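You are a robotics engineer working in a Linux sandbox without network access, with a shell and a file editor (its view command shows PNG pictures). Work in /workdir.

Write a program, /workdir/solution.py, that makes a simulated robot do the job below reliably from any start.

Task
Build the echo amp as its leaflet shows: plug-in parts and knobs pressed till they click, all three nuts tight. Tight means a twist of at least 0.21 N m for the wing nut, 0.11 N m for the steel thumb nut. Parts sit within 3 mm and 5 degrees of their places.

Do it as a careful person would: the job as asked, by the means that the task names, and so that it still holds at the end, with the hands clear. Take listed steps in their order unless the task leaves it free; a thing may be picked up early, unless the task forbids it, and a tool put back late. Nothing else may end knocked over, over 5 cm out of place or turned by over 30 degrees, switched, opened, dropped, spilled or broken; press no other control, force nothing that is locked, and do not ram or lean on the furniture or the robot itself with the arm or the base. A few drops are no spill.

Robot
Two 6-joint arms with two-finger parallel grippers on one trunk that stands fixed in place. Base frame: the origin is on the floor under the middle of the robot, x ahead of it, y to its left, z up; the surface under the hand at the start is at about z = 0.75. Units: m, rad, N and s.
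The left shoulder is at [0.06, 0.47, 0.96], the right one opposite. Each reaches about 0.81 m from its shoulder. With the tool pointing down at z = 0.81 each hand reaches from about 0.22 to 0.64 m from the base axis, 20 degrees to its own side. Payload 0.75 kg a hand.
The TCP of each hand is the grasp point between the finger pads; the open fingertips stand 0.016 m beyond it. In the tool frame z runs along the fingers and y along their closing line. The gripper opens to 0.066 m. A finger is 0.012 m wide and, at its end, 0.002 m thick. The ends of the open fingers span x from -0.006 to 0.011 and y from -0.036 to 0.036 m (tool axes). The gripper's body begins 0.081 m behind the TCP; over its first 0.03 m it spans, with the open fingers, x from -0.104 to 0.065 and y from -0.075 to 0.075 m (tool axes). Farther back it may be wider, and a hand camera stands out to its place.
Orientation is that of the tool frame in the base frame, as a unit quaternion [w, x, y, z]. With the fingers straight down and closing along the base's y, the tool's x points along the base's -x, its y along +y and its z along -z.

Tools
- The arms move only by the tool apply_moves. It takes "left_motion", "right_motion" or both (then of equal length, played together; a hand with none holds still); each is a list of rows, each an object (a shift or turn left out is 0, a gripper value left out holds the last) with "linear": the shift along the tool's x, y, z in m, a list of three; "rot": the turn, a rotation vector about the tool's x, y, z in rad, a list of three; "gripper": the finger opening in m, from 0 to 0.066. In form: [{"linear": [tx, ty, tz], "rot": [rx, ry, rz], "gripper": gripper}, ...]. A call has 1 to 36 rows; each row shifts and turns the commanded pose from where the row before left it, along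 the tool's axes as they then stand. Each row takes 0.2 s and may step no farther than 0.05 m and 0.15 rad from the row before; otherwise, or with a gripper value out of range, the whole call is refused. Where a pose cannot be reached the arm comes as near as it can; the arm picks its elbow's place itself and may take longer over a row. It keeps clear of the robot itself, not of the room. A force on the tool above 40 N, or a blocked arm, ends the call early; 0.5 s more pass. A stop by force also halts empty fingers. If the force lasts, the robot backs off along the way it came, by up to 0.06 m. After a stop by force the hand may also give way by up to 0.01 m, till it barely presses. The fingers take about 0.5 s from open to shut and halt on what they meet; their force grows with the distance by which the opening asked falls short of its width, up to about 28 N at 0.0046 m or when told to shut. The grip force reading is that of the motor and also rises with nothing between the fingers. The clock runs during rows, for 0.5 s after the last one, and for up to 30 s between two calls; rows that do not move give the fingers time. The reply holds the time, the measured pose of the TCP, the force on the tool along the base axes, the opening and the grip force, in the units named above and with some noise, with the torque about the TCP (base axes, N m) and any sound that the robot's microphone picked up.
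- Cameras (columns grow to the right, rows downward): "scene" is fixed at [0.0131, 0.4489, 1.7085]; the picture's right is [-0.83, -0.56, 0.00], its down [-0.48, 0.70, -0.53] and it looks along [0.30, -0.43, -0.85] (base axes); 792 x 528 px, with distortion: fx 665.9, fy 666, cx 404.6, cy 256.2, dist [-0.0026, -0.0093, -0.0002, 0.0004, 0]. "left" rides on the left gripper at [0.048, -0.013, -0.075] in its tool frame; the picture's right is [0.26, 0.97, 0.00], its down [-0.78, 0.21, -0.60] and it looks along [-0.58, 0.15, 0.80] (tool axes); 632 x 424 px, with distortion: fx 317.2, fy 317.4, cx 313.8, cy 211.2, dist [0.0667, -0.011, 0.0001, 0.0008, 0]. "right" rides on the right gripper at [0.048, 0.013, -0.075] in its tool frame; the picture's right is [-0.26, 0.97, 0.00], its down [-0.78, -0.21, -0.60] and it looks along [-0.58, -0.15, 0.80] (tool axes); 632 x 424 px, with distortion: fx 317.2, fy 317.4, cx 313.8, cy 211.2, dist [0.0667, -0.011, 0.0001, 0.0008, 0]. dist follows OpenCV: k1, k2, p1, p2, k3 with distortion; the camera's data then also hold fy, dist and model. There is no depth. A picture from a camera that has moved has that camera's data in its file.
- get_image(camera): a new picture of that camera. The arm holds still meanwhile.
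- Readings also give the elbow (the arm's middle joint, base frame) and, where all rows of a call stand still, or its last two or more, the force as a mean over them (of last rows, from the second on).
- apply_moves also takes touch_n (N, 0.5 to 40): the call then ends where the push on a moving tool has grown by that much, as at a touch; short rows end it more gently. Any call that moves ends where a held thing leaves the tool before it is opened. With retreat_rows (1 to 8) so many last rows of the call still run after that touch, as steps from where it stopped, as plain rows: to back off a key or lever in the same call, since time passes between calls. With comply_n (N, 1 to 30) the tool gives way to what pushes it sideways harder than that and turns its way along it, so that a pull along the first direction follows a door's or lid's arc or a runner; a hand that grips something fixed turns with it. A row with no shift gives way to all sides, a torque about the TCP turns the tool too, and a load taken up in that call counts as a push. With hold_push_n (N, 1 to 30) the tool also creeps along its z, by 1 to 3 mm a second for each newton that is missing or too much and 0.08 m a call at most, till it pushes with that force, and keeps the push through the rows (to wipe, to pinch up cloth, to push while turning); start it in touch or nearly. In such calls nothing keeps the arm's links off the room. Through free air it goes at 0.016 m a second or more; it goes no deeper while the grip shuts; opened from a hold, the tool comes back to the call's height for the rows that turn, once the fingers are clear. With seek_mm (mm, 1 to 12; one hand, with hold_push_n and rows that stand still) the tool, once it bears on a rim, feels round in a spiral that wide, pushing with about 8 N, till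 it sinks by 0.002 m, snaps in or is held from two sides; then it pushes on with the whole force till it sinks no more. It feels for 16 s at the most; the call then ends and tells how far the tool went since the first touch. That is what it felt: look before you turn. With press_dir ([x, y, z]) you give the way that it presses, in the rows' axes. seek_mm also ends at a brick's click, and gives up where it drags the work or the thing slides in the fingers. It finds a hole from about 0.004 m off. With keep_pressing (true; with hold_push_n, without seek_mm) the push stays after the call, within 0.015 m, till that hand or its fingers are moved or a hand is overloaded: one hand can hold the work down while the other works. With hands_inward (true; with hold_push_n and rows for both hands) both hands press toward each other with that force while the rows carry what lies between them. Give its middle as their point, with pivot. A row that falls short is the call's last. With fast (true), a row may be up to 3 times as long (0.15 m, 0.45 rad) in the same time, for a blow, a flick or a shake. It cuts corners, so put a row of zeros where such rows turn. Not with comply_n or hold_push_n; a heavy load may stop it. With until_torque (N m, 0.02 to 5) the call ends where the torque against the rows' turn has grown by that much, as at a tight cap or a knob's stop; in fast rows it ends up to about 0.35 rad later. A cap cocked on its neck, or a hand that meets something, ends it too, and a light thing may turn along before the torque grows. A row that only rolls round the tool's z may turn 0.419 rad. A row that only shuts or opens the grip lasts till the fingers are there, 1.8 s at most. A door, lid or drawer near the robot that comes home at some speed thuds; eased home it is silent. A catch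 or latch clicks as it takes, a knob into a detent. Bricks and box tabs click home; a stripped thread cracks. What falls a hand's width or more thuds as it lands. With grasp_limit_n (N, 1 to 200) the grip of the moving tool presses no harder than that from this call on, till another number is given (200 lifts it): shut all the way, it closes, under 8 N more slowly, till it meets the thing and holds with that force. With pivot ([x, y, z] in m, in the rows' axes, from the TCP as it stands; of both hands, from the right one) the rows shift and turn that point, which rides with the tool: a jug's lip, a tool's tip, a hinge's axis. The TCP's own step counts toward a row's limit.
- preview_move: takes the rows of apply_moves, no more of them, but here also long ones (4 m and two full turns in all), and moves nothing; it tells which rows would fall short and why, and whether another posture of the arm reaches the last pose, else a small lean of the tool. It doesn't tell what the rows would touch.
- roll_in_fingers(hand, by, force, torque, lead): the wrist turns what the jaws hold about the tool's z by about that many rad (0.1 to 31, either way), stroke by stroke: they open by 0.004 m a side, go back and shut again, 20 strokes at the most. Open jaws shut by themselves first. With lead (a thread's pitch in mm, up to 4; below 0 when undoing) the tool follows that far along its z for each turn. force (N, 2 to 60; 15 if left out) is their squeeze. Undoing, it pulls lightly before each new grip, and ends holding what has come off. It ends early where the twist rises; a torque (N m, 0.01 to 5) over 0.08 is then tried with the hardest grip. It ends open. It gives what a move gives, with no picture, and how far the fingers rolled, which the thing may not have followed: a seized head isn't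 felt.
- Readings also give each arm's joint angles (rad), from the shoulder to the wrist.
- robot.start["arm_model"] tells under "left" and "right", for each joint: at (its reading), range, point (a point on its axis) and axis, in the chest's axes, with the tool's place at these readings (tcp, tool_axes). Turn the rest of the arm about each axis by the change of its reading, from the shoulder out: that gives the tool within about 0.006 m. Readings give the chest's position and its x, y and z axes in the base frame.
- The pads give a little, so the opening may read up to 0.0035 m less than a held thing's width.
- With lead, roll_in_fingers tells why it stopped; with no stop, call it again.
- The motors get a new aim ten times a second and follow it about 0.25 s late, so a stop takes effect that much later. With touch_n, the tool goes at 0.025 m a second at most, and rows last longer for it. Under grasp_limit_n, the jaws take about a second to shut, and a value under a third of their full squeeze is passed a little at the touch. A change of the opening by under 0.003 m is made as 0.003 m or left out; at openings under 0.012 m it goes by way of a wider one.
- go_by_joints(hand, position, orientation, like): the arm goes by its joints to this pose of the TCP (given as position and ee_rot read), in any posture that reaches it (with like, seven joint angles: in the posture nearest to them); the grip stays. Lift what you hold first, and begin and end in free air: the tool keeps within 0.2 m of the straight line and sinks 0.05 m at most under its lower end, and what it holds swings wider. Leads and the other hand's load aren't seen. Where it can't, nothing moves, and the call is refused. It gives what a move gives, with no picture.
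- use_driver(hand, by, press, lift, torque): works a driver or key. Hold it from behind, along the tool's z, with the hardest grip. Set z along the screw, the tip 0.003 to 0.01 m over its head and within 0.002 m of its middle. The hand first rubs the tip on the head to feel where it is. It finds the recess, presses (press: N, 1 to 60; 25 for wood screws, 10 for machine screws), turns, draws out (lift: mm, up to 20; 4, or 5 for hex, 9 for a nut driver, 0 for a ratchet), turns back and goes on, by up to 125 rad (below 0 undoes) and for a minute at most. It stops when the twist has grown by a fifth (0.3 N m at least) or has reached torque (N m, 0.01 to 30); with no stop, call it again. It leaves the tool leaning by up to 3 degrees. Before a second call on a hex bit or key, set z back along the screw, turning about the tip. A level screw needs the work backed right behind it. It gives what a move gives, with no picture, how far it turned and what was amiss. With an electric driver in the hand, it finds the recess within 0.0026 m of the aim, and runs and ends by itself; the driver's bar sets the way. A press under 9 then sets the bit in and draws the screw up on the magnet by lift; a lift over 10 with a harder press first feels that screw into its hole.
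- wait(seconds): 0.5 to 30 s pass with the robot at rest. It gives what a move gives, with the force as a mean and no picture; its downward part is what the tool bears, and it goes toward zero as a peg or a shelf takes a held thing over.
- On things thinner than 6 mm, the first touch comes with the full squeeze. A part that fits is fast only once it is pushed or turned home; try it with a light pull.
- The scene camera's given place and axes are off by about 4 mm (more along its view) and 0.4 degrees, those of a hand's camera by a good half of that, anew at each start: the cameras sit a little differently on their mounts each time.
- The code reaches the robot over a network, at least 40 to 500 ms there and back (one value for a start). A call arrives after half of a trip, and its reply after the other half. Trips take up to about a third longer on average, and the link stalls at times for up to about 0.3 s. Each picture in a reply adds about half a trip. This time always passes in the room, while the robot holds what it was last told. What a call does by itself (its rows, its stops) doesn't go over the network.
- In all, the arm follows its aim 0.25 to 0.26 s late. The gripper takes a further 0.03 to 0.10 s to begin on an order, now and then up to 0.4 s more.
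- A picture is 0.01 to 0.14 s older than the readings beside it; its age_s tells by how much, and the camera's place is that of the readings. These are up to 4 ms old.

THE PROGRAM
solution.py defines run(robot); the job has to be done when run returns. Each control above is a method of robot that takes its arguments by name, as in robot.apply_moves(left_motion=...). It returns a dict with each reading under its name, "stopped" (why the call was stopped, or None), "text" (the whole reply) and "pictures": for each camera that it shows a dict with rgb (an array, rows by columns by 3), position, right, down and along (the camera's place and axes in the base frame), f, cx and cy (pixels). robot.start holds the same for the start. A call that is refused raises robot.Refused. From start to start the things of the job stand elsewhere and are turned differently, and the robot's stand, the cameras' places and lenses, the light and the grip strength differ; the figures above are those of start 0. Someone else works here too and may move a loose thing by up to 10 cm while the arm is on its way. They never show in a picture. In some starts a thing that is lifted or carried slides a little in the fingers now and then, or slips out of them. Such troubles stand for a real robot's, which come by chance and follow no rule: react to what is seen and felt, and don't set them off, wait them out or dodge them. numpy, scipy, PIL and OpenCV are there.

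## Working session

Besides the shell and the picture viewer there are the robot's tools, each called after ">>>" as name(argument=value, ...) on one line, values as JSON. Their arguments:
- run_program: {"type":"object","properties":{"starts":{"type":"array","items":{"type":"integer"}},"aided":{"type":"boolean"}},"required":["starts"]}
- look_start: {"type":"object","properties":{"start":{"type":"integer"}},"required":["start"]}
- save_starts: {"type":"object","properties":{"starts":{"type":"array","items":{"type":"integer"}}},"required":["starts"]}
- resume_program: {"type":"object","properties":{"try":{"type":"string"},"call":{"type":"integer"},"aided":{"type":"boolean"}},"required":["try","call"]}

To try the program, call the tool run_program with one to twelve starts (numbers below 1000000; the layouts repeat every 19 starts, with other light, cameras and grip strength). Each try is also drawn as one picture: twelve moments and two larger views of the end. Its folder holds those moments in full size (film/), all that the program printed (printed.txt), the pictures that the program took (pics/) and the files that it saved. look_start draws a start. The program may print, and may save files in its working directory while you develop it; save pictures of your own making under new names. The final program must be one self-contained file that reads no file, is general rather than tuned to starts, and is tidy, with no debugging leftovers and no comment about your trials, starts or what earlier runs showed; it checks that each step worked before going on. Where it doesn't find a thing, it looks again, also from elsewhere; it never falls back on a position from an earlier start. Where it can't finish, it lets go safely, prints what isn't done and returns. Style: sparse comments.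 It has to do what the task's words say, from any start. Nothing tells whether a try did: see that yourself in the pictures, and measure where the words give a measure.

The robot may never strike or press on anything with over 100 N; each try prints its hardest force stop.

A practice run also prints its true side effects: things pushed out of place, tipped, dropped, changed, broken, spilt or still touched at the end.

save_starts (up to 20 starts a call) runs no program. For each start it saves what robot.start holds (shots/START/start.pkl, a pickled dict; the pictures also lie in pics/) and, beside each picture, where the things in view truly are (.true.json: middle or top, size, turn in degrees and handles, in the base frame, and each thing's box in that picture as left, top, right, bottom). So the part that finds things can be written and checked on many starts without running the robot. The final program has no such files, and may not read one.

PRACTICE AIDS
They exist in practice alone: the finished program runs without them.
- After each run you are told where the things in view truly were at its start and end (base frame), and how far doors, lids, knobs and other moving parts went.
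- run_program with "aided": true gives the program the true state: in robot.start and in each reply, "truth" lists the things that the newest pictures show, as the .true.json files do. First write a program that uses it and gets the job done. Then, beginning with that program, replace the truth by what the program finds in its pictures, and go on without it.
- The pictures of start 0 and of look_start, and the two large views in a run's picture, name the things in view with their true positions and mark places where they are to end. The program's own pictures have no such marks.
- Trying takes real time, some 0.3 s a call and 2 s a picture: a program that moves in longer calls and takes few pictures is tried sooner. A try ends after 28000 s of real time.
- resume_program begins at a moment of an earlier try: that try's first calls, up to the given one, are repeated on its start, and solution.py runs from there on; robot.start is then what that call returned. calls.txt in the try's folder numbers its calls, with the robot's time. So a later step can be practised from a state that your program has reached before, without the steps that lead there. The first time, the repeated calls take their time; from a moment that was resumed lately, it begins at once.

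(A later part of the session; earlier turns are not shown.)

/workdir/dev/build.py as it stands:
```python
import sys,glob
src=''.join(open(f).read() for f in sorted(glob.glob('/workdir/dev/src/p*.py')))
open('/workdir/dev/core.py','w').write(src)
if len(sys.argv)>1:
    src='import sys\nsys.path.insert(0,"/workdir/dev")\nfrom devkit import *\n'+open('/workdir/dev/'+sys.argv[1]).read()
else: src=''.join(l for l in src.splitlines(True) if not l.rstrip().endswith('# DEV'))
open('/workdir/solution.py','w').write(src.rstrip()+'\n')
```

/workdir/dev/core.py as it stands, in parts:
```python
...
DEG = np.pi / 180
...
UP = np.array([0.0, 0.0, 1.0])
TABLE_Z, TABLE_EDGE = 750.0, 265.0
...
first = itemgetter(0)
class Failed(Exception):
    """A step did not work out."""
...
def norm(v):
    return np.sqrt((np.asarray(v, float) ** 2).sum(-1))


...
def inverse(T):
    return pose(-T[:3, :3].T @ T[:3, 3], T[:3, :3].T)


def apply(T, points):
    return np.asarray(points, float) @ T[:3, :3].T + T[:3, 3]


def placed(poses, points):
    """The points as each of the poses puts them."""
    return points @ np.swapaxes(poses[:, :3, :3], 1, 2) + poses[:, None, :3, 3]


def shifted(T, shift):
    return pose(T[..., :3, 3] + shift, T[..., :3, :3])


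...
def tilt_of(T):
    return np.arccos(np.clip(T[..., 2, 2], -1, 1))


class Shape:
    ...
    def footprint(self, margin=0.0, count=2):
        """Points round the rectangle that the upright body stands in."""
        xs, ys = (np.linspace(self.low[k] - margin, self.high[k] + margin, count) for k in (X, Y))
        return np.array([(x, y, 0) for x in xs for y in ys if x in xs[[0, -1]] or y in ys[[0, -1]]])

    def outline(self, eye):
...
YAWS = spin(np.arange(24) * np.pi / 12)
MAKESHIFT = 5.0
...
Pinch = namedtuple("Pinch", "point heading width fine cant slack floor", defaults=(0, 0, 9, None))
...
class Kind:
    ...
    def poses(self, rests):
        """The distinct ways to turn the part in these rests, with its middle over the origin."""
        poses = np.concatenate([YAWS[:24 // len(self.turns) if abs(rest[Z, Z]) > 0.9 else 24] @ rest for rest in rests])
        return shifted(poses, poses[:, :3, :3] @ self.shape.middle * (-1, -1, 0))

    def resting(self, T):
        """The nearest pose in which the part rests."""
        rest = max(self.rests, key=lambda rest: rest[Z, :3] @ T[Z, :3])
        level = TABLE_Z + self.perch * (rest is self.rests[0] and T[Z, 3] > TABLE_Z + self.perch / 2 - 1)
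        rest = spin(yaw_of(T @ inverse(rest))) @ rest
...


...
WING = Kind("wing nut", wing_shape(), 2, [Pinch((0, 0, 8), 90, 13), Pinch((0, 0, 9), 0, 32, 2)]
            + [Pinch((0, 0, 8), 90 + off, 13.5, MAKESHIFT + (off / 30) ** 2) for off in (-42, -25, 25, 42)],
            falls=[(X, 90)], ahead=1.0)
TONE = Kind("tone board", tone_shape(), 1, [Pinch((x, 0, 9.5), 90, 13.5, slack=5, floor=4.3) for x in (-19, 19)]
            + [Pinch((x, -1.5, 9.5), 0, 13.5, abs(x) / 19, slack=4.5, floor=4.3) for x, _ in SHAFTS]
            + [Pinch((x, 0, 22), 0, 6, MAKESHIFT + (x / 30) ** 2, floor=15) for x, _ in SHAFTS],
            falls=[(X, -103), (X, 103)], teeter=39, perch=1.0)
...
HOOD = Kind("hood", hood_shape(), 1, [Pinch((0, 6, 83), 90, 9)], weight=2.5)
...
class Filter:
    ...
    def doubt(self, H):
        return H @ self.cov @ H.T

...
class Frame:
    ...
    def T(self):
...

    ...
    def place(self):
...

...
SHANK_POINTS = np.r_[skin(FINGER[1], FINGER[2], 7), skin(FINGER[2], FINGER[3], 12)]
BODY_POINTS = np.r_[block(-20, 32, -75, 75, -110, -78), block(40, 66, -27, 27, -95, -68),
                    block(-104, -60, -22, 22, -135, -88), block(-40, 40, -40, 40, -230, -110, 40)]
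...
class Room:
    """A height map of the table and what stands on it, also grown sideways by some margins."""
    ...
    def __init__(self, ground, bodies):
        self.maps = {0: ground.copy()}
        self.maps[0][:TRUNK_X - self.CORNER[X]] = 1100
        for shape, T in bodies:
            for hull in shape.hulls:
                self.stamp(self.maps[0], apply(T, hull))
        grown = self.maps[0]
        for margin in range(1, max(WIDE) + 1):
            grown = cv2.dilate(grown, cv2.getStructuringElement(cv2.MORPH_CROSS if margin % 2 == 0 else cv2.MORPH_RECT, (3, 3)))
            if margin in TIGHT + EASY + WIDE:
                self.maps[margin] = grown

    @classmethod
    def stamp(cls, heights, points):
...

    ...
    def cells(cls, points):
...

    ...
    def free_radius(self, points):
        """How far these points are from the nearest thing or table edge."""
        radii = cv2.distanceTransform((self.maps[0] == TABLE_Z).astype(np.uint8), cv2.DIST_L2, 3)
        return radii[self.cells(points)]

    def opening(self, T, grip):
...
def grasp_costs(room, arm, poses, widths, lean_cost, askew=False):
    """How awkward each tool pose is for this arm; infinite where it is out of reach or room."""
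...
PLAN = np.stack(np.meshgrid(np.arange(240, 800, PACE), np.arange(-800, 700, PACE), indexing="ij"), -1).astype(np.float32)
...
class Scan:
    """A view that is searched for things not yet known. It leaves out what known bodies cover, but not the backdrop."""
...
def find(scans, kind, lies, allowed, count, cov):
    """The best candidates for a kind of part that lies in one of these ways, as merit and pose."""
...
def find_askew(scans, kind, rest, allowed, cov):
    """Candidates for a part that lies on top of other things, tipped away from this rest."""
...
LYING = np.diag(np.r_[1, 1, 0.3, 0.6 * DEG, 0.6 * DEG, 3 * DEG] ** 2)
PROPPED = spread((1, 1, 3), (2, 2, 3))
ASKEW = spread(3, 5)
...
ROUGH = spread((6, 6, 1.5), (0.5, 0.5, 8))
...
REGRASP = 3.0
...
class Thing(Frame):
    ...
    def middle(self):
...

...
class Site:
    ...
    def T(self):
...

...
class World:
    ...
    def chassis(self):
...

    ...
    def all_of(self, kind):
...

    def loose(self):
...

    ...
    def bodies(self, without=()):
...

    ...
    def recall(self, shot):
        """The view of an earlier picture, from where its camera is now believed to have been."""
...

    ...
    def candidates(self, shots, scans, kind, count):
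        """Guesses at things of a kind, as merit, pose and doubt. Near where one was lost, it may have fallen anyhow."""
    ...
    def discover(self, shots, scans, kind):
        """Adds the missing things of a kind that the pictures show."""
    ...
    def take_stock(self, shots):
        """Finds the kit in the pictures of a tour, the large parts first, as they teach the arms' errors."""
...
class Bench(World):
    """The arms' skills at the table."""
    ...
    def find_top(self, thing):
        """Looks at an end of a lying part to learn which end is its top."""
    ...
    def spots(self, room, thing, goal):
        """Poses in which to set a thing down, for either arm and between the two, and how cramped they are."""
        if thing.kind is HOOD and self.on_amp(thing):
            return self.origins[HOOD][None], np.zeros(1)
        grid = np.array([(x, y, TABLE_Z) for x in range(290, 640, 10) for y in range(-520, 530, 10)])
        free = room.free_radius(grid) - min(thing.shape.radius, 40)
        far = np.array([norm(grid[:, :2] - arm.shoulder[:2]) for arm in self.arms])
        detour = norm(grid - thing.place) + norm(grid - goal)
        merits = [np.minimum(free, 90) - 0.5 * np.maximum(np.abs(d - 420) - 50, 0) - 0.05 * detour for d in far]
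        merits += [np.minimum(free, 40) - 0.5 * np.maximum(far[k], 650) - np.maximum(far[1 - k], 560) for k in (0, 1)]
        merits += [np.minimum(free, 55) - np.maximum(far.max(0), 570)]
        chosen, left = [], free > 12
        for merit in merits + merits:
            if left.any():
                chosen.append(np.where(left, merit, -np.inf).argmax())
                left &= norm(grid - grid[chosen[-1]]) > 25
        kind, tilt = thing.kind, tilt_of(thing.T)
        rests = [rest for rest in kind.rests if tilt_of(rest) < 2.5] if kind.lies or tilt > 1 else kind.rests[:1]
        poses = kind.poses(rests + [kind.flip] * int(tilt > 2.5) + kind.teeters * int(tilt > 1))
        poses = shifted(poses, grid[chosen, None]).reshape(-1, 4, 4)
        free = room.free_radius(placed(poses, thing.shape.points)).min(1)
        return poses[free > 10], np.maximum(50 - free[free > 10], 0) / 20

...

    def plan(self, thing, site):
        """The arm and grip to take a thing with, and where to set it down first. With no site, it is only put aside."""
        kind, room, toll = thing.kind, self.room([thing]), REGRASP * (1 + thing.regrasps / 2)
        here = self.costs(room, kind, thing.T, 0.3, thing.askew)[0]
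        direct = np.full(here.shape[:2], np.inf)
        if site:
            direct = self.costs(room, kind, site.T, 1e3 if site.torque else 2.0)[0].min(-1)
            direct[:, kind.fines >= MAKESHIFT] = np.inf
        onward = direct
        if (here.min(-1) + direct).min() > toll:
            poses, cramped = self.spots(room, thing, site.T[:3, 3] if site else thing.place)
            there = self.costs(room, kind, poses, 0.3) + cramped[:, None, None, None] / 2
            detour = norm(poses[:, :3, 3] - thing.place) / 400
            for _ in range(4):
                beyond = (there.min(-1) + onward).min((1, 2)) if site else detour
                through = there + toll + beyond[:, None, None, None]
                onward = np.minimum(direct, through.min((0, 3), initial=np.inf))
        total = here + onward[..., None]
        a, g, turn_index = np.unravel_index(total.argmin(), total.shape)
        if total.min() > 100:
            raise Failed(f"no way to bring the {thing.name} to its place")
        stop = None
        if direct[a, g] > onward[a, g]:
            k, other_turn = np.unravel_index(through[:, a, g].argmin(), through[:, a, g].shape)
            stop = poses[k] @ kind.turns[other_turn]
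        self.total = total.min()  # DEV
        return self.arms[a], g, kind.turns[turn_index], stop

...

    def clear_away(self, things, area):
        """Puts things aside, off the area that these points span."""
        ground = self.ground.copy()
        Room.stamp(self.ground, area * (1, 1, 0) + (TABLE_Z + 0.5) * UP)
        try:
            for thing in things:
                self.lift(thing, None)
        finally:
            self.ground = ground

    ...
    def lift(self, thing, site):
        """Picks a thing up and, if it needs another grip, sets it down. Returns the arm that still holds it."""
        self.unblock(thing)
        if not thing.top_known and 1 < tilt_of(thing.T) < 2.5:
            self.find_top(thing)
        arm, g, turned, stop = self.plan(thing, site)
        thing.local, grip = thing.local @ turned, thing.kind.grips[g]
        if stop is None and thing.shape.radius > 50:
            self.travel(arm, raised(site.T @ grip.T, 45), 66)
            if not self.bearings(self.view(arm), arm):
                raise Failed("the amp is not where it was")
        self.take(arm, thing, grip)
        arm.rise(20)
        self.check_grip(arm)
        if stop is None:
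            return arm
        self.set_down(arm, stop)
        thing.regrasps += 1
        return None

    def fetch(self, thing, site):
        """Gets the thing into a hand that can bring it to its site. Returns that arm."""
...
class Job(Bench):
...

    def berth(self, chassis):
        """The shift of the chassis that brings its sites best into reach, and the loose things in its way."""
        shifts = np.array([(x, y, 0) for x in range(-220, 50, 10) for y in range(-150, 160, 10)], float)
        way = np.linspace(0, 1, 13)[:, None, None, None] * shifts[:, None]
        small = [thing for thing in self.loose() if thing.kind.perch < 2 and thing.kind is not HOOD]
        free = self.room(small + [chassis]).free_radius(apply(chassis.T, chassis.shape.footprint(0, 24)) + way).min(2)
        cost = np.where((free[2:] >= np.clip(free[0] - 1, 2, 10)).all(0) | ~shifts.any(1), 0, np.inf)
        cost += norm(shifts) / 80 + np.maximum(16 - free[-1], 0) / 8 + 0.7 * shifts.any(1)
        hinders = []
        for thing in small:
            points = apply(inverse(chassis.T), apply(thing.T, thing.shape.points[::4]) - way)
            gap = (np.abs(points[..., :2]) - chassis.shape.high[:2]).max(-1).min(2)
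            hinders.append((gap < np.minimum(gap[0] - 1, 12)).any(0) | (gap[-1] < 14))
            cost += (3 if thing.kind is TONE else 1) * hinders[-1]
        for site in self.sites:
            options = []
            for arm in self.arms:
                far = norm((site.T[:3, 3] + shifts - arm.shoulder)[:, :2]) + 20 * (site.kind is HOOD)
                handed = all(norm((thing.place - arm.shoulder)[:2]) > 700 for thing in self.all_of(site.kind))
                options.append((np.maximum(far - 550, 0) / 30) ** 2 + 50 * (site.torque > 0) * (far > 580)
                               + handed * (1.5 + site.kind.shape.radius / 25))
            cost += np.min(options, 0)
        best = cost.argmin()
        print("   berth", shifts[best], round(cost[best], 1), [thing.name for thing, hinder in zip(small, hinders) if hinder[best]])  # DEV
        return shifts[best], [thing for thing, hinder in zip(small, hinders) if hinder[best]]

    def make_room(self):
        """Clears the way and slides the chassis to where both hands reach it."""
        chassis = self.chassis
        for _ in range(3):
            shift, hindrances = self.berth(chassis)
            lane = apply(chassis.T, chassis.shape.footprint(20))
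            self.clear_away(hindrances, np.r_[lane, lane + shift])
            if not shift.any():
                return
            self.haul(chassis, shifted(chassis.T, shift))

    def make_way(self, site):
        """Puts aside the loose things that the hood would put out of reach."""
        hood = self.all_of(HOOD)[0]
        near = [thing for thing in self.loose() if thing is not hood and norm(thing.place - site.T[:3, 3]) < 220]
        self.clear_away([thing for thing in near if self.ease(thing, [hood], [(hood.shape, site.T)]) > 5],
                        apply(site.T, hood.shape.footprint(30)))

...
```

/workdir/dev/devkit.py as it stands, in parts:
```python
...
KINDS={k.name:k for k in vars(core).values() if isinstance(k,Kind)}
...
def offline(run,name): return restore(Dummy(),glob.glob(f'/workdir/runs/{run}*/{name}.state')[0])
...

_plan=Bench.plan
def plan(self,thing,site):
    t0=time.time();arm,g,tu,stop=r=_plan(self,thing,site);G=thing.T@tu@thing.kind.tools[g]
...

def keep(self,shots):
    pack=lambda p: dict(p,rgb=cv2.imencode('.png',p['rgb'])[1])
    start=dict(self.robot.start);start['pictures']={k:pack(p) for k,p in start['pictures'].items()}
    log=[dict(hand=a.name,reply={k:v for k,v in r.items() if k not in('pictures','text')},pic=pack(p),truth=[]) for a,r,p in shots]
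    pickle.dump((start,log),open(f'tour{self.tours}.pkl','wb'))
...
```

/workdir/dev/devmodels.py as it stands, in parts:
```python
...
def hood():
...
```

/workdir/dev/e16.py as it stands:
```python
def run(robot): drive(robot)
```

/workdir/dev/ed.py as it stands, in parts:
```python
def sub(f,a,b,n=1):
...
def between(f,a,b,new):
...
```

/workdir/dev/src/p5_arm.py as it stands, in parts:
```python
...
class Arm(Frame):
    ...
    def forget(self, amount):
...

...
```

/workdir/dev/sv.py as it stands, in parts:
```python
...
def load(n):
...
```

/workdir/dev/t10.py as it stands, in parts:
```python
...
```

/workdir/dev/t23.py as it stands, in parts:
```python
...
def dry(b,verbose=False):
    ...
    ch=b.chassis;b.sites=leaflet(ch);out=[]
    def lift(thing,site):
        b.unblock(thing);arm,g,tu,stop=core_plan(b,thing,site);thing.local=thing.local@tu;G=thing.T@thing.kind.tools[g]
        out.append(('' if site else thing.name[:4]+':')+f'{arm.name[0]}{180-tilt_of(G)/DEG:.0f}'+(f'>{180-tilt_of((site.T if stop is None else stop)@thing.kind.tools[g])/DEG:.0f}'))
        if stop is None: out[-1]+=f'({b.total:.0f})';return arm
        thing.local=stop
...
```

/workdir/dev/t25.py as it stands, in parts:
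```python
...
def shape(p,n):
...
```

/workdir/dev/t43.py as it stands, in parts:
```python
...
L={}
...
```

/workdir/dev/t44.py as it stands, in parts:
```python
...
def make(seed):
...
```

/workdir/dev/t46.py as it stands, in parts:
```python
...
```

```bash
cd /workdir/dev; cat > _p.py <<'E'
from ed import *
sub('p1','''        """Points round the rectangle that the upright body stands in."""
        xs, ys = (np.linspace(self.low[k] - margin, self.high[k] + margin, count) for k in (X, Y))
        return np.array([(x, y, 0) for x in xs for y in ys if x in xs[[0, -1]] or y in ys[[0, -1]]])
''','''        """A grid over the rectangle that the upright body stands in."""
        xs, ys = (np.linspace(self.low[k] - margin, self.high[k] + margin, count) for k in (X, Y))
        return np.array([(x, y, 0) for x in xs for y in ys])
''')
sub('p6','''        radii = cv2.distanceTransform((self.maps[0] == TABLE_Z).astype(np.uint8), cv2.DIST_L2, 3)
        return radii[self.cells(points)]
''','''        return self.radii[self.cells(points)]
''')
sub('p6','''                self.maps[margin] = grown
''','''                self.maps[margin] = grown
        self.radii = cv2.distanceTransform((self.maps[0] == TABLE_Z).astype(np.uint8), cv2.DIST_L2, 3)
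''')
sub('p9','''        free = room.free_radius(grid) - min(thing.shape.radius, 40)
''','''        sole, large = thing.shape.footprint(0, 10), thing.shape.radius > 50
        free = np.max([room.free_radius(grid[:, None] + apply(T, sole)).min(1) for T in YAWS[:12]], 0)
''')
sub('p9','''        for merit in merits + merits:
''','''        for merit in merits * (4 if large else 2):
''')
sub('p9','''        free = room.free_radius(placed(poses, thing.shape.points)).min(1)
''','''        free = room.free_radius(placed(poses, sole if thing.kind is HOOD else thing.shape.points)).min(1)
''')
sub('p9','''    def plan(self, thing, site):
        """The arm and grip to take a thing with, and where to set it down first. With no site, it is only put aside."""
        kind, room, toll = thing.kind, self.room([thing]), REGRASP * (1 + thing.regrasps / 2)
''','''    def plan(self, thing, site, without=()):
        """The arm and grip to take a thing with and where to set it down first, if any. With no site, it is put aside."""
        kind, room, toll = thing.kind, self.room([thing, *without]), REGRASP * (1 + thing.regrasps / 2)
''')
sub('p9','''            raise Failed(f"no way to bring the {thing.name} to its place")
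        stop = None
''','''            return None
        stop = None
''')
between('p9','''    def clear_away(self, things, area):''','''        thing.local, grip = thing.local @ turned''','''    def clear_away(self, things, areas, waiting=()):
        """Puts things aside, off the areas that these sets of points span."""
        ground = self.ground.copy()
        for area in areas:
            Room.stamp(self.ground, area * (1, 1, 0) + (TABLE_Z + 0.5) * UP)
        try:
            for thing in things:
                self.lift(thing, None, waiting)
        finally:
            self.ground = ground

    def unblock(self, thing, site, waiting):
        """Moves the loose things that keep the hand from a thing, or that lie where it has to be set down."""
        others = [other for other in self.loose() if other not in (thing, *waiting) and not other.perched]
        small = [other for other in others if other.kind is not HOOD]
        way = self.plan(thing, site, small) or self.plan(thing, site, others)
        if not way:
            return
        _, g, turned, stop = way
        hand = apply(thing.T @ turned @ thing.kind.tools[g], np.r_[BODY_POINTS, SHANK_POINTS * (1, 2, 1), SHANK_POINTS * (1, -2, 1)])
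        areas = [np.r_[hand[hand[:, Z] < TABLE_Z + 100], thing.middle + 50 * YAWS[:, :3, X]]]
        areas += [] if stop is None else [apply(stop, thing.shape.footprint(20 if thing.kind is HOOD else 40))]
        taken = np.zeros(Room.SIZE, np.float32)
        for area in areas:
            Room.stamp(taken, area)
        for other in sorted(others, key=lambda other: (other.kind is HOOD, norm(other.place - thing.place))):
            if taken[Room.cells(apply(other.T, other.shape.points))].any():
                self.clear_away([other], areas, (thing, *waiting))
                if self.plan(thing, site):
                    return

    def lift(self, thing, site, waiting=()):
        """Picks a thing up and, if it needs another grip, sets it down. Returns the arm that still holds it."""
        if not self.plan(thing, site):
            self.unblock(thing, site, waiting)
        if not thing.top_known and 1 < tilt_of(thing.T) < 2.5:
            self.find_top(thing)
        way = self.plan(thing, site)
        if not way:
            raise Failed(f"no way to bring the {thing.name} to its place")
        arm, g, turned, stop = way
        print("PLAN", thing.name, arm.name, "grip", g, thing.kind.widths[g], "tilt", round(180 - tilt_of(thing.T @ turned @ thing.kind.tools[g]) / DEG), "at", thing.place.round(), "stop", None if stop is None else (stop[:3, 3].round(), round(tilt_of(stop) / DEG)), round(self.total, 1))  # DEV
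''')
between('pA','''    def berth(self, chassis):''','''        best = cost.argmin()''','''    def toll(self, site, shifts):
        """How awkward it is for either arm to bring its part to a site, with the chassis shifted in these ways."""
        kind, room, tolls = site.kind, self.room(self.things), []
        for arm in self.arms:
            far = norm((site.T[:3, 3] + shifts - arm.shoulder)[:, :2]) + 20 * (kind is HOOD)
            handed = all(norm((thing.place - arm.shoulder)[:2]) > 700 for thing in self.all_of(kind))
            tolls.append((np.maximum(far - 550, 0) / 30) ** 2 + 50 * (site.torque > 0) * (far > 580)
                         + handed * (1.5 + kind.shape.radius / 25))
            if kind.shape.radius > 50 and self.all_of(kind):
                tools = kind.tools[(kind.fines < MAKESHIFT) & (tilt_of(kind.tools) > 2.4)]
                widths = kind.widths[(kind.fines < MAKESHIFT) & (tilt_of(kind.tools) > 2.4)]
                there = grasp_costs(room, arm, shifted(site.T, shifts)[:, None] @ tools, widths, 2.0).min(1)
                here = grasp_costs(room, arm, self.all_of(kind)[0].T @ kind.tools, kind.widths, 0.3).min()
                tolls[-1] += 50 * np.isinf(there) + kind.shape.radius / 8 * np.isinf(here)
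        return np.min(tolls, 0)

    def berth(self, chassis):
        """The shift of the chassis that brings its sites best into reach, and the loose things in its way."""
        shifts = np.array([(x, y, 0) for x in range(-220, 50, 10) for y in range(-150, 160, 10)], float)
        steps = np.linspace(0, 1, 13)[:, None, None, None]
        movable = [thing for thing in self.loose() if thing.kind.perch < 2]
        sole = apply(chassis.T, chassis.shape.footprint(0, 18))
        free = self.room(movable + [chassis]).free_radius(sole + steps * shifts[:, None]).min(2)
        clear = (free[2:] >= np.clip(free[0] - 1, 2, 10)).all(0) | ~shifts.any(1)
        shifts, hinders = shifts[clear], []
        cost = norm(shifts) / 80 + np.maximum(16 - free[-1, clear], 0) / 8 + 0.7 * shifts.any(1)
        cost += sum(self.toll(site, shifts) for site in self.sites)
        for thing in movable:
            points = apply(inverse(chassis.T), apply(thing.T, thing.shape.points) - steps * shifts[:, None])
            gap = (np.abs(points[..., :2]) - chassis.shape.high[:2]).max(-1).min(2)
            hinders.append((gap < np.minimum(gap[0] - 1, 12)).any(0) | (gap[-1] < 14) & (thing.kind is not HOOD))
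            cost += {TONE: 3, HOOD: 8}.get(thing.kind, 1) * hinders[-1]
''')
sub('pA','''[thing.name for thing, hinder in zip(small, hinders) if hinder[best]])  # DEV
        return shifts[best], [thing for thing, hinder in zip(small, hinders) if hinder[best]]''','''[thing.name for thing, hinder in zip(movable, hinders) if hinder[best]])  # DEV
        return shifts[best], [thing for thing, hinder in zip(movable, hinders) if hinder[best]]''')
sub('pA','self.clear_away(hindrances, np.r_[lane, lane + shift])','self.clear_away(hindrances, [np.r_[lane, lane + shift]])')
sub('pA','apply(site.T, hood.shape.footprint(30)))','[apply(site.T, hood.shape.footprint(30))])')
s=open('devkit.py').read()
a=s.index('_plan=Bench.plan');b=s.index('def keep(')
open('devkit.py','w').write(s[:a]+'_plan=Bench.plan\n'+s[b:])
s=open('t23.py').read()
s=s.replace("""    def lift(thing,site):
        b.unblock(thing);arm,g,tu,stop=core_plan(b,thing,site);""","""    def lift(thing,site,waiting=()):
        way=b.plan(thing,site)
        if not way: out.append('U');b.unblock(thing,site,waiting);way=b.plan(thing,site)
        if not way: raise Failed('no way '+thing.name)
        arm,g,tu,stop=way;""")
open('t23.py','w').write(s)
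E
cat ed.py; python3 _p.py; python3 build.py e16.py; export OMP_NUM_THREADS=1 OPENBLAS_NUM_THREADS=1; time (python3 t46.py - 56 62 74 122 94 129 144 & python3 t46.py - 72 112 81 83 68 114 53; wait)
```

```text
def sub(f,a,b,n=1):
    f=f if '/' in f or f.endswith('.py') else __import__('glob').glob(f'/workdir/dev/src/{f}_*')[0]
    s=open(f).read(); assert s.count(a)>=1,(f,a)
    if n: assert s.count(a)==n,(f,a,s.count(a))
    open(f,'w').write(s.replace(a,b))
def between(f,a,b,new):
    f=f if '/' in f or f.endswith('.py') else __import__('glob').glob(f'/workdir/dev/src/{f}_*')[0]
    s=open(f).read();i=s.index(a);j=s.index(b,i) if b else len(s)
    open(f,'w').write(s[:i]+new+s[j:])
56 [491. 150.] -83 berth 37.0 35.4   
72 [466. -18.] -91 berth 15.5 13.7  BAD ['wing U FAILED!!!'] 
62 [385. -42.] 179 berth 16.6 14.6   
112 [519. -47.] -97 berth 11.0 10.5   
74 [477. -14.] 6 berth 28.6 26.6   hard ['hood l40>40(15)']
81 [475.  64.] -80 berth 10.2 8.1   
122 [439. -98.] 1 berth 21.0 18.2   
83 [461.  84.] -86 berth 38.9 35.5   
94 [529.  10.] -88 berth 25.9 13.3 HOOD  
68 [434. 111.] 76 berth 29.2 27.3   
129 [389. -36.] 13 berth 15.1 14.0   
114 [375.  61.] 1 berth 28.5 27.6   hard ['main r24>24(12)']
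144 [482.  63.] -89 berth 49.0 37.7   
53 [427.  70.] 4 berth 29.1 27.6   hard ['main r24>24(12)']
real	1m51.993s
user	3m28.718s
sys	0m3.795s
```

```bash
cd /workdir/dev; for s in 56 112 81 83 94 144 74; do tail -1 /tmp/dry$s.txt | cut -c1-230; done; cat > t47.py <<'E'
from t44 import *
b=make(72);w=one(b,WING);print(w.T.round(2));b.things=[b.chassis,w];why(b,w,w.T,top=8)
g=b.ground;print([(x,np.nonzero(g[x-100]>800)[0][:][np.nonzero(g[x-100]>800)[0]<1400].max()-900) for x in (600,620,640,660,670,680,690,700,720)])
E
python3 t47.py; sed -n '/^def relief/,$p' src/p7_find.py
```

```text
    haul0.0 |ring l0>0(0) |clam l16>16(3) |wing l0>0(3) |tone r0>0 l8>8(1) |main r32>32 l16>16(6) |fuse r0>0 r40>50 l0>0(0) |rela r24>24 l0>0(0) |capa r0>0 r40>50 l0>0(0) |capa r0>0 r40>50 l0>0(0) |heat r0>0 r40>50 l0>0(0) |blue l
    ring:r0>0 haul0.5 |ring r16>16(3) |clam l0>0(0) |wing U knob:l16>16 hood:l32>32 l40>40 l0>0(0) |tone r0>0(1) |main r8>8(7) |fuse r40>40 r40>50 r0>0(0) |rela r0>0(0) |capa r0>0 r40>50 r8>8(1) |capa r48>42 r0>0(0) |heat r0>0 r40
    fuse:r0>0 thum:r0>0 haul0.0 |ring l0>0(0) |clam l0>0(0) |wing U knob:l16>16 U knob:l0>0 knob:l0>0 hood:l0>0 l32>32 l0>0(0) |tone r0>0(0) |main r0>0(3) |fuse r0>0 r40>50 r0>0(0) |rela r24>24 r0>0(0) |capa r0>0 r40>50 r8>8(1) |c
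    ring:l0>0 fuse:r0>0 haul0.0 |ring l0>0(0) |clam l8>8(4) |wing l0>0(0) |tone r8>8(1) |main r8>8(6) |fuse r40>50 r0>0(1) |rela r8>8(1) |capa r40>50 r8>8 l0>0(0) |capa r8>8 l40>50 l0>0(0) |heat r40>50 l16>16(3) |blue l8>8(1) |red
    hood:l0>0 ring:r0>0 haul1.5 haul0.0 |ring r24>24(6) |clam l0>0(0) |wing l0>0(0) |tone r0>0(0) |main r16>16(8) |fuse r40>40 r40>50 r0>0(0) |rela r0>0(0) |capa r15>0 r40>50 r8>8(2) |capa r0>0 r40>50 r8>8(1) |heat r40>50 r8>8(1) 
    ring:l0>0 clam:l0>0 haul0.0 clam:l0>0 wing:l0>0 haul0.0 |ring l0>0(0) |clam l0>0(0) |wing l0>0(0) |tone r16>16(3) |main r40>40 l8>8(4) |fuse r40>50 l0>0(0) |rela l16>16(3) |capa r0>0 r40>50 l0>0(0) |capa r40>50 l0>0(0) |heat r
    haul0.3 |ring l8>8(1) |clam l32>32 l8>8(1) |wing l0>0 r0>0(0) |tone r0>0(0) |main r8>8(5) |fuse r40>50 r0>0(1) |rela r8>8(1) |capa r0>0 r40>50 r0>0(0) |capa r0>0 r40>50 r0>0(0) |heat r0>0 r40>50 r0>0(1) |blue r0>0(0) |red  r0>
[[ -0.33   0.94   0.   631.99]
 [ -0.94  -0.33  -0.   283.08]
 [  0.    -0.     1.   749.92]
 [  0.     0.     0.     1.  ]]
     l g28 w32.0 lean 40 cost inf spare 0 body/tip/shank [21.  0. 20.]
     l g27 w32.0 lean 40 cost inf spare -1 body/tip/shank [11.  3. 20.]
     l g59 w32.0 lean 50 cost inf spare -3 body/tip/shank [-15.   3.  15.]
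     l g29 w32.0 lean 48 cost inf spare -4 body/tip/shank [-10.   3.  16.]
     l g30 w32.0 lean 48 cost inf spare -5 body/tip/shank [ 7. -0. 16.]
     l g45 w32.0 lean 50 cost inf spare -7 body/tip/shank [ 3. -0. 15.]
     l g74 w13.5 lean 48 cost inf spare 54 body/tip/shank [-243.   -0.   16.]
     l g67 w13.5 lean 24 cost inf spare 50 body/tip/shank [-245.    2.   26.]
[(600, 190), (620, 190), (640, 192), (660, 192), (670, 192), (680, 192), (690, 499), (700, 499), (720, 499)]
def relief(scans, bodies):
    """Heights over the plan of what is no part of the kit: low clutter, the leaning leaflet and the wall."""
    shown, bare = np.zeros((2, *PLAN.shape[:2]))
    for scan in scans:
        cells, shades = scan.plan(2)
        shown[cells] += 1
        bare[cells] += 1 - strangeness(shades)
    areas = patch_areas(morph(bare > 0.5 * shown, cv2.MORPH_OPEN, 26))
    clear = np.argwhere(areas > 0.15 * areas.max())
    table, known = np.zeros((2, *PLAN.shape[:2]), np.uint8)
    cv2.fillConvexPoly(table, cv2.convexHull(clear[:, ::-1].astype(np.int32)), 1)
    for shape, T in bodies:
        corners = (apply(T, np.vstack(shape.hulls))[:, :2] - PLAN[0, 0]) / PACE
        cv2.fillConvexPoly(known, cv2.convexHull(corners[:, ::-1].round().astype(np.int32)), 1)
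    odd = patch_areas((bare < 0.3 * shown) & (table > 0) & ~morph(known, cv2.MORPH_DILATE, 8)) > 50
    tall = odd & morph(morph(odd, cv2.MORPH_OPEN, 66), cv2.MORPH_DILATE, 30)
    behind = np.maximum.accumulate(tall & (PLAN[..., X] > 400), axis=0).cumsum(0) * PACE
    heights = np.where(table > 0, TABLE_Z + CLUTTER * odd, TABLE_Z - 1)
    heights = np.maximum(heights, (behind > 0) * (TABLE_Z + np.minimum(CLUTTER + behind / 0.215, 320)))
    heights[0], heights[int(np.percentile(clear[:, 0], 99)):] = TABLE_Z - 1, 1500
    return heights.astype(np.float32)
```

```bash
cd /workdir/dev; cat > _p.py <<'E'
from ed import *
sub('p2',"""for off in (-42, -25, 25, 42)],
""","""for off in (-42, -25, 25, 42)]
            + [Pinch((0, 0, 9), off, 31.5, MAKESHIFT + 1) for off in (-17, 17)],
""")
E
python3 _p.py; python3 build.py e16.py; sed -n '/===== 14/,/===== 15/p' ../runs/064_start203/log.txt | grep -v "^SAVED\|^$\|^Setback" | cut -c1-200 | head -40; echo; sed -n '/===== 19/,$p' ../runs/064_start209/log.txt | grep -v "^SAVED\|^$\|^Setback" | cut -c1-200 | head -30;  export OMP_NUM_THREADS=1 OPENBLAS_NUM_THREADS=1; python3 t46.py - 72; cp core.py /tmp/core_a.py
```

```text
===== 14 hood
PLAN hood left grip 0 9 tilt 0 at [450. 159. 750.] stop (array([360.,  80., 750.]), 0) cost 12.4 0.0s
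  v114 l|hood 0.98/93 1.4 0.4
  v115 l|hood 0.96/89 0.2 0.1
  v116 l|hood 0.97/150 1.3 0.3
PLAN hood right grip 5 9 tilt 24 at [359.  79. 750.] stop None cost 6.0 0.0s
  v117 r|main  0.81/438 0.7 0.1|chass 0.91/380 0.1 0.0|tone  0.91/539 0.1 0.0
  v118 r|hood 0.94/103 1.4 0.4
    #1004 ap t=1757.1 stopped in row 7 (right hand): the held thing left the tool; the commanded pose is now the []
FAIL Stopped('stopped in row 7 (right hand): the held thing left the tool; the commanded pose is now the measured one') call:1027 < follow:1045 < steer:1874 < travel:1860 < enter:2166 < insert:2210 < 
|hood 1.46* 0.47 0.28SAVED s14_2 call 1073 t 1907.8
===== 14 hood
PLAN hood left grip 0 9 tilt 1 at [354.  62. 751.] stop (array([359.,  79., 750.]), 0) cost 3.0 0.0s
FAIL Failed('the hood is not where it was') lose:1604 < check:1930 < take:1933 < lift:2133 < fetch:2146 < insert:2208 < fill:2396 < work:2428
|hood 1.50* 0.26 0.25SAVED s14_3 call 1142 t 2046.6
===== 14 hood
PLAN hood left grip 0 9 tilt 1 at [355.  62. 751.] stop (array([359.,  79., 750.]), 0) cost 3.0 0.0s
FAIL Failed('the hood is not where it was') lose:1604 < check:1930 < take:1933 < lift:2133 < fetch:2146 < insert:2208 < fill:2396 < work:2428
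|hood 1.44* 0.33 0.27SAVED s14_4 call 1211 t 2183.4
===== 14 hood
PLAN hood left grip 0 9 tilt 0 at [355.  62. 751.] stop (array([359.,  79., 750.]), 0) cost 3.0 0.0s
FAIL Failed('the hood is not where it was') lose:1604 < check:1930 < take:1933 < lift:2133 < fetch:2146 < insert:2208 < fill:2396 < work:2428
|hood 1.34a* 1.02a 0.57 0.57 0.22 0.22SAVED s14_5 call 1280 t 2326.2
===== 14 hood
PLAN hood left grip 0 9 tilt 5 at [354.  58. 757.] stop (array([359.,  79., 750.]), 0) cost 3.1 0.0s
  v119 l|hood 0.96/90 1.4 0.3
  v120 l|hood 0.96/89 0.1 0.1
  v121 l|hood 0.95/146 1.1 0.3
PLAN hood right grip 5 9 tilt 24 at [358.  78. 750.] stop None cost 6.0 0.0s
  v122 r|main  0.82/438 0.4 0.0|chass 0.91/389 0.1 0.1|tone  0.90/531 0.1 0.0
  v123 r|hood 0.95/106 0.6 0.3
  v124 r|hood 0.97/108 0.1 0.1
  v125 r|hood 0.98/110 0.2 0.1
   enter 0 3 [ 1.06 18.95] [1.04 9.87] [0. 0. 0.] [-0.4  0.6  1. ]
   press 3 [ 0.3 -0.3  7.6] -0.9 
   seat [ 0.26 -0.06]
  v126 r|chass NO 0.80/8 0.0 0.0|tone  0.76/35 0.4 0.0|hood 1.00/167 1.6 0.2
   left True [1.35 0.12]
===== 15 thumb nut

===== 19 knob
PLAN knob left grip 0 19 tilt 0 at [316. 243. 750.] stop None cost 0.0 0.0s
  v177 l|knob 0.96/88 0.6 0.0
  v178 l|hood 0.93/134 0.5 0.1|tone  NO 0.55/6 0.0 0.0|thumb 0.83/15 0.0 0.0|knob 0.94/68 0.1 0.0|knob 0.95/87 0.2 0.1
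  v179 l|hood 0.81/79 0.3 0.0|thumb 0.88/15 0.0 0.0|knob 0.95/75 0.1 0.0|knob 0.96/89 0.2 0.0
   enter 0 1 [ 0.23 14.45] [0.49 7.53] [0. 0. 0.] [ 0.6 -1.3  3.6]
   press 7 [  6.3 -10.7  15.9] -0.5 
   press 10 [ 4.3 -8.6 16.6] -0.6 
    #1522 go t=2039.8  ['heard: snap']
   press 13 [  3.4 -10.2  18.1] -1.4 heard: snap
   seat [ 0.62 -1.7 ]
  v180 l|hood 0.84/126 0.2 0.0|tone  NO 0.42/10 0.0 0.0|thumb 0.84/49 0.1 0.0|knob 0.92/60 0.1 0.0|knob 0.93/114 0.6 0.0
   left True [0.55 0.01]
===== 20 knob
FAIL Failed('no way to bring the knob to its place') plan:2092 < lift:2127 < fetch:2146 < insert:2208 < fill:2396 < work:2428
===== 20 knob
PLAN knob left grip 7 19 tilt 32 at [603. 214. 751.] stop (array([450., 210., 750.]), 0) cost 5.7 0.1s
  v181 l|knob 0.97/87 0.6 0.3
  v182 l|knob 0.96/86 0.2 0.1
  v183 l|knob 0.94/100 1.1 0.2
PLAN knob left grip 0 19 tilt 0 at [451. 210. 750.] stop None cost 0.3 0.0s
  v184 l|knob 0.95/87 0.9 0.6
  v185 l|hood 0.72/108 0.4 0.0|tone  NO 0.22/2 0.0 0.0|thumb 0.96/27 0.0 0.0|knob 0.97/70 0.1 0.0|knob 0.96/89 0.3 0.0
  v186 l|hood 0.74/71 0.2 0.1|thumb 0.76/28 0.0 0.0|knob 0.98/74 0.0 0.0|knob 0.96/88 0.2 0.0
   enter 0 0 [ 0.57 11.94] [0.92 9.61] [0. 0. 0.] [-0.3  0.4  6.1]
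   press 7 [  5.8 -13.1  16. ] -0.2 
   press 10 [-0.3  1.2 16. ] -0.3 
    #1638 go t=2203.3  ['heard: snap']
   press 13 [ 2.8 -4.7 18.7] -1.2 heard: snap
   seat [ 0.65 -1.43]
72 [466. -18.] -91 berth 15.5 13.7   
```

```bash
cd /workdir/dev; export OMP_NUM_THREADS=1 OPENBLAS_NUM_THREADS=1; mkdir -p /tmp/bg && cp *.py /tmp/bg/ && (cd /tmp/bg && sed -i "s#/workdir/dev#/tmp/bg#" *.py && nohup python3 t46.py 160 300 1 > /tmp/d2.txt 2>&1 &) ; sed -n '1,/^def relief/p' src/p7_find.py
```

```text
# ---------------------------------------------------------------- finding things

PACE = 2.0
CLUTTER = 12.0
PLAN = np.stack(np.meshgrid(np.arange(240, 800, PACE), np.arange(-800, 700, PACE), indexing="ij"), -1).astype(np.float32)


def resemblance(shades, shape):
    """How much shades look like a body, and how much they speak against its edge being near."""
    strange, like = strangeness(shades), likeness(shades, shape.colour)
    return strange * like, strange * (0.35 + 0.65 * like if shape.colour[3] > 0 else like)


class Scan:
    """A view that is searched for things not yet known. It leaves out what known bodies cover, but not the backdrop."""

    def __init__(self, view, bodies, backdrop=()):
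        self.view, self.bodies = view, list(backdrop)
        self.open = 1 - cv2.dilate(view.cover([]), np.ones((9, 9))).astype(np.float32)
        self.leave_out(bodies)

    def leave_out(self, bodies):
        self.bodies += bodies
        self.open *= 1 - cv2.dilate(self.view.cover(bodies), np.ones((5, 5)))

    def plan(self, height):
        """The picture laid over the table's plan at this height: which cells it shows, and their shades."""
        camera, lens = np.float32(self.view.camera), self.view.lens
        drop, way = camera[Z, 3] - np.float32(TABLE_Z + height), PLAN - camera[:2, 3]
        local = way @ camera[:2, :3] - drop * camera[Z, :3]
        steep = way[..., X] ** 2 + way[..., Y] ** 2 < (1.5 * drop) ** 2
        seen = steep & (np.maximum(np.abs(local[..., X]), 1.5 * np.abs(local[..., Y])) < 1.1 * local[..., Z])
        pixels = np.full(PLAN.shape, -9, np.float32)
        pixels[seen] = lens.project(local[seen])
        shown = sample(self.open, pixels) > 0.99
        return shown, shade(sample(self.view.rgb, pixels)[shown] * self.view.gain)

    def window(self, shape, T, widen):
        """A coarse grid of pixels round a body, with their shades and whether they are open."""
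        middle = apply(inverse(self.view.camera), apply(T, shape.middle))
        pace = max(1.0, shape.radius * self.view.lens.focal[0] / middle[Z] / 18)
        half = int(widen * shape.radius * self.view.lens.focal[0] / middle[Z] / pace) + 4
        pixels = pixel_grid(*(u + pace * np.arange(-half, half + 1) for u in self.view.lens.project(middle)))
        return pixels, self.view.shades(pixels), sample(self.open, pixels)

    def stencil(self, shape, T, rays):
        """The body's colours in a window, its silhouette and a band round that."""
        _, index, colours = self.view.render(rays.reshape(-1, 3), [(shape, T)])
        inside = np.float32(index >= 0).reshape(rays.shape[:2])
        band = cv2.dilate(inside, np.ones((7, 7))) - cv2.dilate(inside, np.ones((3, 3)))
        return colours.reshape(*inside.shape, 4), inside, band

    def slide(self, shape, poses):
        """Shifts each pose along the table to where its silhouette fits best. Returns merits and poses."""
        pixels, shades, shown = self.window(shape, poses[0], 1.9)
        edge = len(pixels) // 5
        rays = self.view.rays(pixels[edge:-edge, edge:-edge])
        own, clutter = (np.float32(values * shown) for values in resemblance(shades, shape))
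        found = []
        for T in poses:
            colours, inside, band = self.stencil(shape, T, rays)
            weight = np.float32(inside * (0.25 + likeness(shade(colours), shape.colour)))
            merits = [cv2.matchTemplate(a, b, cv2.TM_CCORR) for a, b in
                      ((own, weight), (shown, weight), (clutter, band), (shown, band))]
            merits = merits[0] / (0.7 * merits[1] + 0.3 * weight.sum() + 1) - merits[2] / (merits[3] + 0.2 * band.sum() + 1)
            middle, best = apply(T, shape.middle), np.unravel_index(merits.argmax(), merits.shape)
            pixel = self.view.project(middle) + pixels[best] - pixels[edge, edge]
            found.append((merits.max(), shifted(T, self.view.on_level(pixel, middle[Z]) - middle)))
        return found

    def judge(self, shape, T):
        """How well the body explains its pixels, and how much of it is in sight."""
        pixels, shades, shown = self.window(shape, T, 1.05)
        colours, inside, band = self.stencil(shape, T, self.view.rays(pixels))
        strange = strangeness(shades)
        agreement = np.where(colours[..., 3] > 0, 0.3 + 0.7 * strange, strange) * likeness(shades, colours)
        clutter = resemblance(shades, shape)[1]
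        merit = np.average(agreement, weights=inside * shown + 1e-6) - np.average(clutter, weights=band * shown + 1e-6)
        return merit, (inside * shown).sum() / (inside.sum() + 1)

    def sharpness(self, shape, T):
        """How good a look this view gives of the body."""
        middle = apply(T, shape.middle)
        if not self.view.shows(middle):
            return 0.0
        pixels, _, shown = self.window(shape, T, 1.05)
        inside = self.stencil(shape, T, self.view.rays(pixels))[1]
        in_sight, size = (inside * shown).sum() / (inside.sum() + 1), np.sqrt(inside.sum()) * norm(pixels[0, 1] - pixels[0, 0])
        return in_sight ** 3 * size * unit(self.view.camera[:3, 3] - middle)[Z]


def seeds(scans, shape, height, allowed, count):
    """Points of the table where a patch of the body's colour and size shows."""
    sums = np.zeros((3, *PLAN.shape[:2]), np.float32)
    for scan in scans:
        shown, shades = scan.plan(height)
        sums[:, shown] += (*resemblance(shades, shape), np.ones(len(shades)))
    size = 0.3 * np.sqrt(np.sort(shape.high - shape.low)[1:].prod()) / PACE
    own, clutter = (cv2.GaussianBlur(sums[k], (0, 0), sigma) / (cv2.GaussianBlur(sums[2], (0, 0), sigma) + 0.2)
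                    for k, sigma in ((0, size), (1, 2.2 * size)))
    merit = allowed * own * (1 - clutter) ** 3
    peaks = np.argwhere((merit == cv2.dilate(merit, np.ones((7, 7)))) & (merit > 0.005))
    return [np.r_[PLAN[i, j], TABLE_Z] for i, j in sorted(peaks, key=lambda peak: -merit[tuple(peak)])[:count]]


def best_scans(scans, shape, T, count):
    sharpness = np.array([scan.sharpness(shape, T) for scan in scans])
    return [k for k in np.argsort(-sharpness)[:count] if sharpness[k] > 0.15 * sharpness.max()]


def half_turned(T, shape):
    middle = apply(T, shape.middle)
    return shifted(spin(np.pi) @ shifted(T, -middle), middle)


def examine(scans, shape, T, cov):
    """Fits a guess to these views. Returns its merit and its pose."""
    for scan in scans:
        fit = scan.view.track(shape, T, cov, scan.bodies, 14 if shape.radius > 50 else 6)
        if fit.share > 0.45:
            T, cov = fit.T, np.linalg.inv(np.linalg.inv(cov) + 0.1 * fit.share ** 8 * fit.info)
    rows = []
    for scan in scans:
        fit = scan.view.track(shape, T, spread(1.5, 0.7), scan.bodies)
        rows.append((*scan.judge(shape, fit.T), fit.share))
    colours, in_sight, edges = np.transpose(rows)
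    return (colours + edges) @ in_sight ** 2 / (in_sight @ in_sight + 0.15), T


def leads(scans, shape, lies, allowed, count):
    """For each likely spot its best views, and for the first two of these the poses that suit them."""
    for point in seeds(scans, shape, apply(lies[-1], shape.heart)[Z], allowed, count):
        poses = shifted(lies, point)
        near = [scans[k] for k in best_scans(scans, shape, poses[0], 4)]
        guesses = [sorted(scan.slide(shape, poses), key=first, reverse=True)[:3] for scan in near[:2]]
        if guesses and max(guess[0][0] for guess in guesses) > 0:
            yield near, np.array([[T for _, T in guess] for guess in guesses])


def find(scans, kind, lies, allowed, count, cov):
    """The best candidates for a kind of part that lies in one of these ways, as merit and pose."""
    shape, found = kind.shape, []

    def best_of(near, poses):
        return max((examine(near, shape, T, cov) for T in poses), key=first)

    tried = [(best_of(near, poses[:, 0])[0], near, poses.reshape(-1, 4, 4))
             for near, poses in leads(scans, shape, lies, allowed, count if shape.radius > 50 else 4 * count + 4)]
    for _, near, poses in sorted(tried, key=first, reverse=True)[:count]:
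        best = best_of(near, poses)
        for _ in range(3 if best[0] > 0.5 else 0):
            rest = kind.resting(best[1])
            near = [scans[k] for k in best_scans(scans, shape, rest, 4)] or near
            before, best = best[0], best_of(near, [rest, half_turned(rest, shape)] if len(kind.turns) == 1 else [rest])
            if best[0] < before + 0.04:
                break
        found.append(best)
    return sorted(found, key=first, reverse=True)


def find_askew(scans, kind, rest, allowed, cov):
    """Candidates for a part that lies on top of other things, tipped away from this rest."""
    shape, guesses, found = kind.shape, [], []

    def overlap(near, T):
        sunk = max(TABLE_Z - 3 - apply(T, shape.points)[:, Z].min(), 0)
        return np.mean([scan.judge(shape, T)[0] for scan in near]) - sunk / 50

    def tipped(T, steps):
        middle = apply(T, shape.middle)
        return nudged(pose(middle), steps * (8, 8, 8, 0.25, 0.25, 0.25)) @ shifted(T, -middle)

    for height in (7, 27):
        for near, poses in leads(scans, shape, raised(kind.poses([rest]), height), allowed, 2):
            guesses.append(max(((overlap(near, T), near, T) for T in poses.reshape(-1, 4, 4)), key=first))
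    for _, near, guess in sorted(guesses, key=first, reverse=True)[:2]:
        steps = minimize(lambda steps: -overlap(near, tipped(guess, steps)), np.zeros(6), method="Nelder-Mead",
                         options={"initial_simplex": np.eye(7, 6) - 0.15, "maxfev": 250}).x
        T = examine(near, shape, tipped(guess, steps), cov)[1]
        found += [examine(near, shape, T @ spin(angle), cov) for angle in (0, np.pi)]
    return found


def morph(cells, operation, size):
    disc = cv2.getStructuringElement(cv2.MORPH_ELLIPSE, (int(size / PACE) | 1,) * 2)
    return cv2.morphologyEx(cells.astype(np.uint8), operation, disc) > 0


def patch_areas(cells):
    """For each marked cell, the area of the patch that it belongs to."""
    _, labels, stats, _ = cv2.connectedComponentsWithStats(cells.astype(np.uint8))
    return cells * stats[labels, cv2.CC_STAT_AREA] * PACE ** 2


def relief(scans, bodies):
```

```bash
cd /workdir/dev; cat t37.py; cat t11.py | head -30; ls ../runs/064_start203/*.pkl ../runs/064_start203/f*.state
```

```text
# full take_stock + plan on drop cases
from t35 import *
def stock(spec):
    b,shots,kind,t=case(*spec.split(':'))
    for x in b.things: x.askew=False
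    for x in b.all_of(kind):
        if not x.mounted: b.forget(x)
    b.lost={kind:b.lost[kind]};b.in_vain=0
    keep=dict(KIT)
    for k in b.missing():
        if k is not kind: KIT.pop(k)
    b.take_stock(shots);KIT.clear();KIT.update(keep)
    return b,shots,kind,t
if __name__=='__main__':
  for spec in sys.argv[1:]:
    t0=time.time();print(spec,end=' ')
    with contextlib.redirect_stdout(io.StringIO()) as o: b,shots,kind,t=stock(spec)
    p=np.array(t['centre'])*1000;print(o.getvalue().replace('\n',' ')[:90])
    for x in b.all_of(kind):
        print('    ',(x.middle-p).round(1),'tilt',round(tilt_of(x.T)/DEG),t['tilt'],'yaw',round(yaw_of(x.T)/DEG),t['yaw'],round(time.time()-t0),end=' ')
        b.robot.calls=0
        with contextlib.redirect_stdout(io.StringIO()): save(b,'/tmp/c'+spec.replace(':','_'))
        try: b.plan(x,next(s for s in b.sites if s.kind is kind))
        except Failed as e: print(e)
from t10 import *
import contextlib
def chk(b,truth,kinds):
    out=''
    for k in kinds:
        ts=[t for t in truth if kind_of(t['name']) is k];got=b.all_of(k)
        for t in ts:
            T=truth_pose(t);g=min(got,key=lambda g:norm(g.middle-apply(T,k.shape.middle)),default=None)
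            if g is None: out+=f' {k.name[:5]} MISSING';continue
            d=g.middle-apply(T,k.shape.middle);per=2*np.pi/len(k.turns) if t['tilt']<45 else np.pi
            dy=wrap(yaw_of(g.T)-yaw_of(T),per)/DEG if per>1 else 0
            bad=norm(d)>6 or abs(dy)>6 or abs(tilt_of(g.T)/DEG-t['tilt'])>10
            if norm(d)>15 or abs(dy)>5 or abs(tilt_of(g.T)/DEG-t['tilt'])>10: out+=f' {k.name[:5]}{d.round()}{dy:.0f}/{tilt_of(g.T)/DEG-t["tilt"]:.0f}'
    return out
def prep(n):
    b,start,log,truth=replay(n)
    for a in b.arms: b.measure_fingers(a,start['pictures'][a.name])
    shots=[(b.arms[e['hand']=='right'],e['reply'],e['pic']) for e in log]
    return b,shots,truth
if __name__=='__main__':
  for n in sys.argv[1:]:
    b,shots,truth=prep(n);t0=time.time()
    b.anchor(shots)
    allowed=PLAN[...,0]<660
    for k in (HOOD,MAIN,TONE):
        b.discover(shots,b.scans(shots),k,1,allowed)
    print(n,chk(b,truth,(CHASSIS,HOOD,MAIN,TONE)),round(time.time()-t0))
    for t in b.things: t.fit=None
    class Rb: calls=0
    for a in b.arms: a.robot=b.robot
../runs/064_start203/f1.state
../runs/064_start203/f2.state
../runs/064_start203/f3.state
../runs/064_start203/f4.state
../runs/064_start203/f5.state
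../runs/064_start203/tour1.pkl
../runs/064_start203/tour2.pkl
../runs/064_start203/tour3.pkl
../runs/064_start203/tour4.pkl
../runs/064_start203/tour5.pkl
../runs/064_start203/tour6.pkl
```

```bash
cd /workdir/dev; cat > _p.py <<'E'
from ed import *
between('p8','''    def candidates(self''','''    def discover(''','''    def candidates(self, shots, scans, kind, count):
        """Guesses at things of a kind, as merit, pose and doubt. Near where one was lost, it may have fallen anyhow."""
        cov, tips = (PROPPED if kind is TONE else LYING) + ROUGH, kind in self.lost and kind.shape.radius > 25
        found, guesses = find(scans, kind, kind.usual, self.searched, count + 2, cov), []
        if kind in self.lost:
            near, loose = norm(PLAN - self.lost[kind][:2]) < 160 + 80 * self.in_vain, self.loose()
            over_amp = [Scan(self.recall(shot), [(t.shape, t.T) for t in loose], self.bodies(loose)) for shot in shots]
            for rest in kind.rests:
                found += find(scans, kind, kind.poses([rest]), near & self.searched, count + 1, cov)
                if tips:
                    guesses += [(merit - 0.08, T, ASKEW) for merit, T in find_askew(over_amp, kind, rest, near, ASKEW)]
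        for merit, T in found:
            rest = kind.resting(T)
            tipped = tips and norm(apply(T - rest, kind.shape.points)).max() > 6
            guesses.append((merit, T, ASKEW) if tipped else (merit, rest, cov - ROUGH * (0, 0, 1, 1, 1, 0)))
        return guesses

''')
E
python3 _p.py; python3 build.py e16.py; cat > t48.py <<'E'
# t48.py run state tour kind : offline take_stock after losing a kind
from devkit import *
def shots_of(b,run,tour):
    start,log=pickle.load(open(glob.glob(f'/workdir/runs/{run}/tour{tour}.pkl')[0],'rb'))
    return [(b.arms[e['hand']=='right'],dict(e['reply'],text=''),dict(e['pic'],rgb=cv2.imdecode(e['pic']['rgb'],1))) for e in log]
if __name__=='__main__':
    run,state,tour,kind=sys.argv[1:5];kind=KINDS[kind];b=offline(run,state)
    for a in b.arms: a.held=None
    for x in b.all_of(kind):
        if not x.mounted: b.forget(x)
    b.take_stock(shots_of(b,run,tour));print()
    for x in b.all_of(kind): print(x.middle.round(1),round(tilt_of(x.T)/DEG,1),x.askew)
E
grep -n "^def apply" -A4 src/p1_geom.py; python3 t48.py 064_start203 f2 3 hood; python3 t48.py 064_start203 f3 4 hood;
```

```text
85:def apply(T, points):
86-    return np.asarray(points, float) @ T[:3, :3].T + T[:3, 3]
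87-
88-
89-def placed(poses, points):
|hood 1.46a* 0.46 0.29
[354.1  61.6 801.4] 5.0 True
|hood 1.50a* 0.26 0.25
[354.   61.4 801.5] 5.1 True
```

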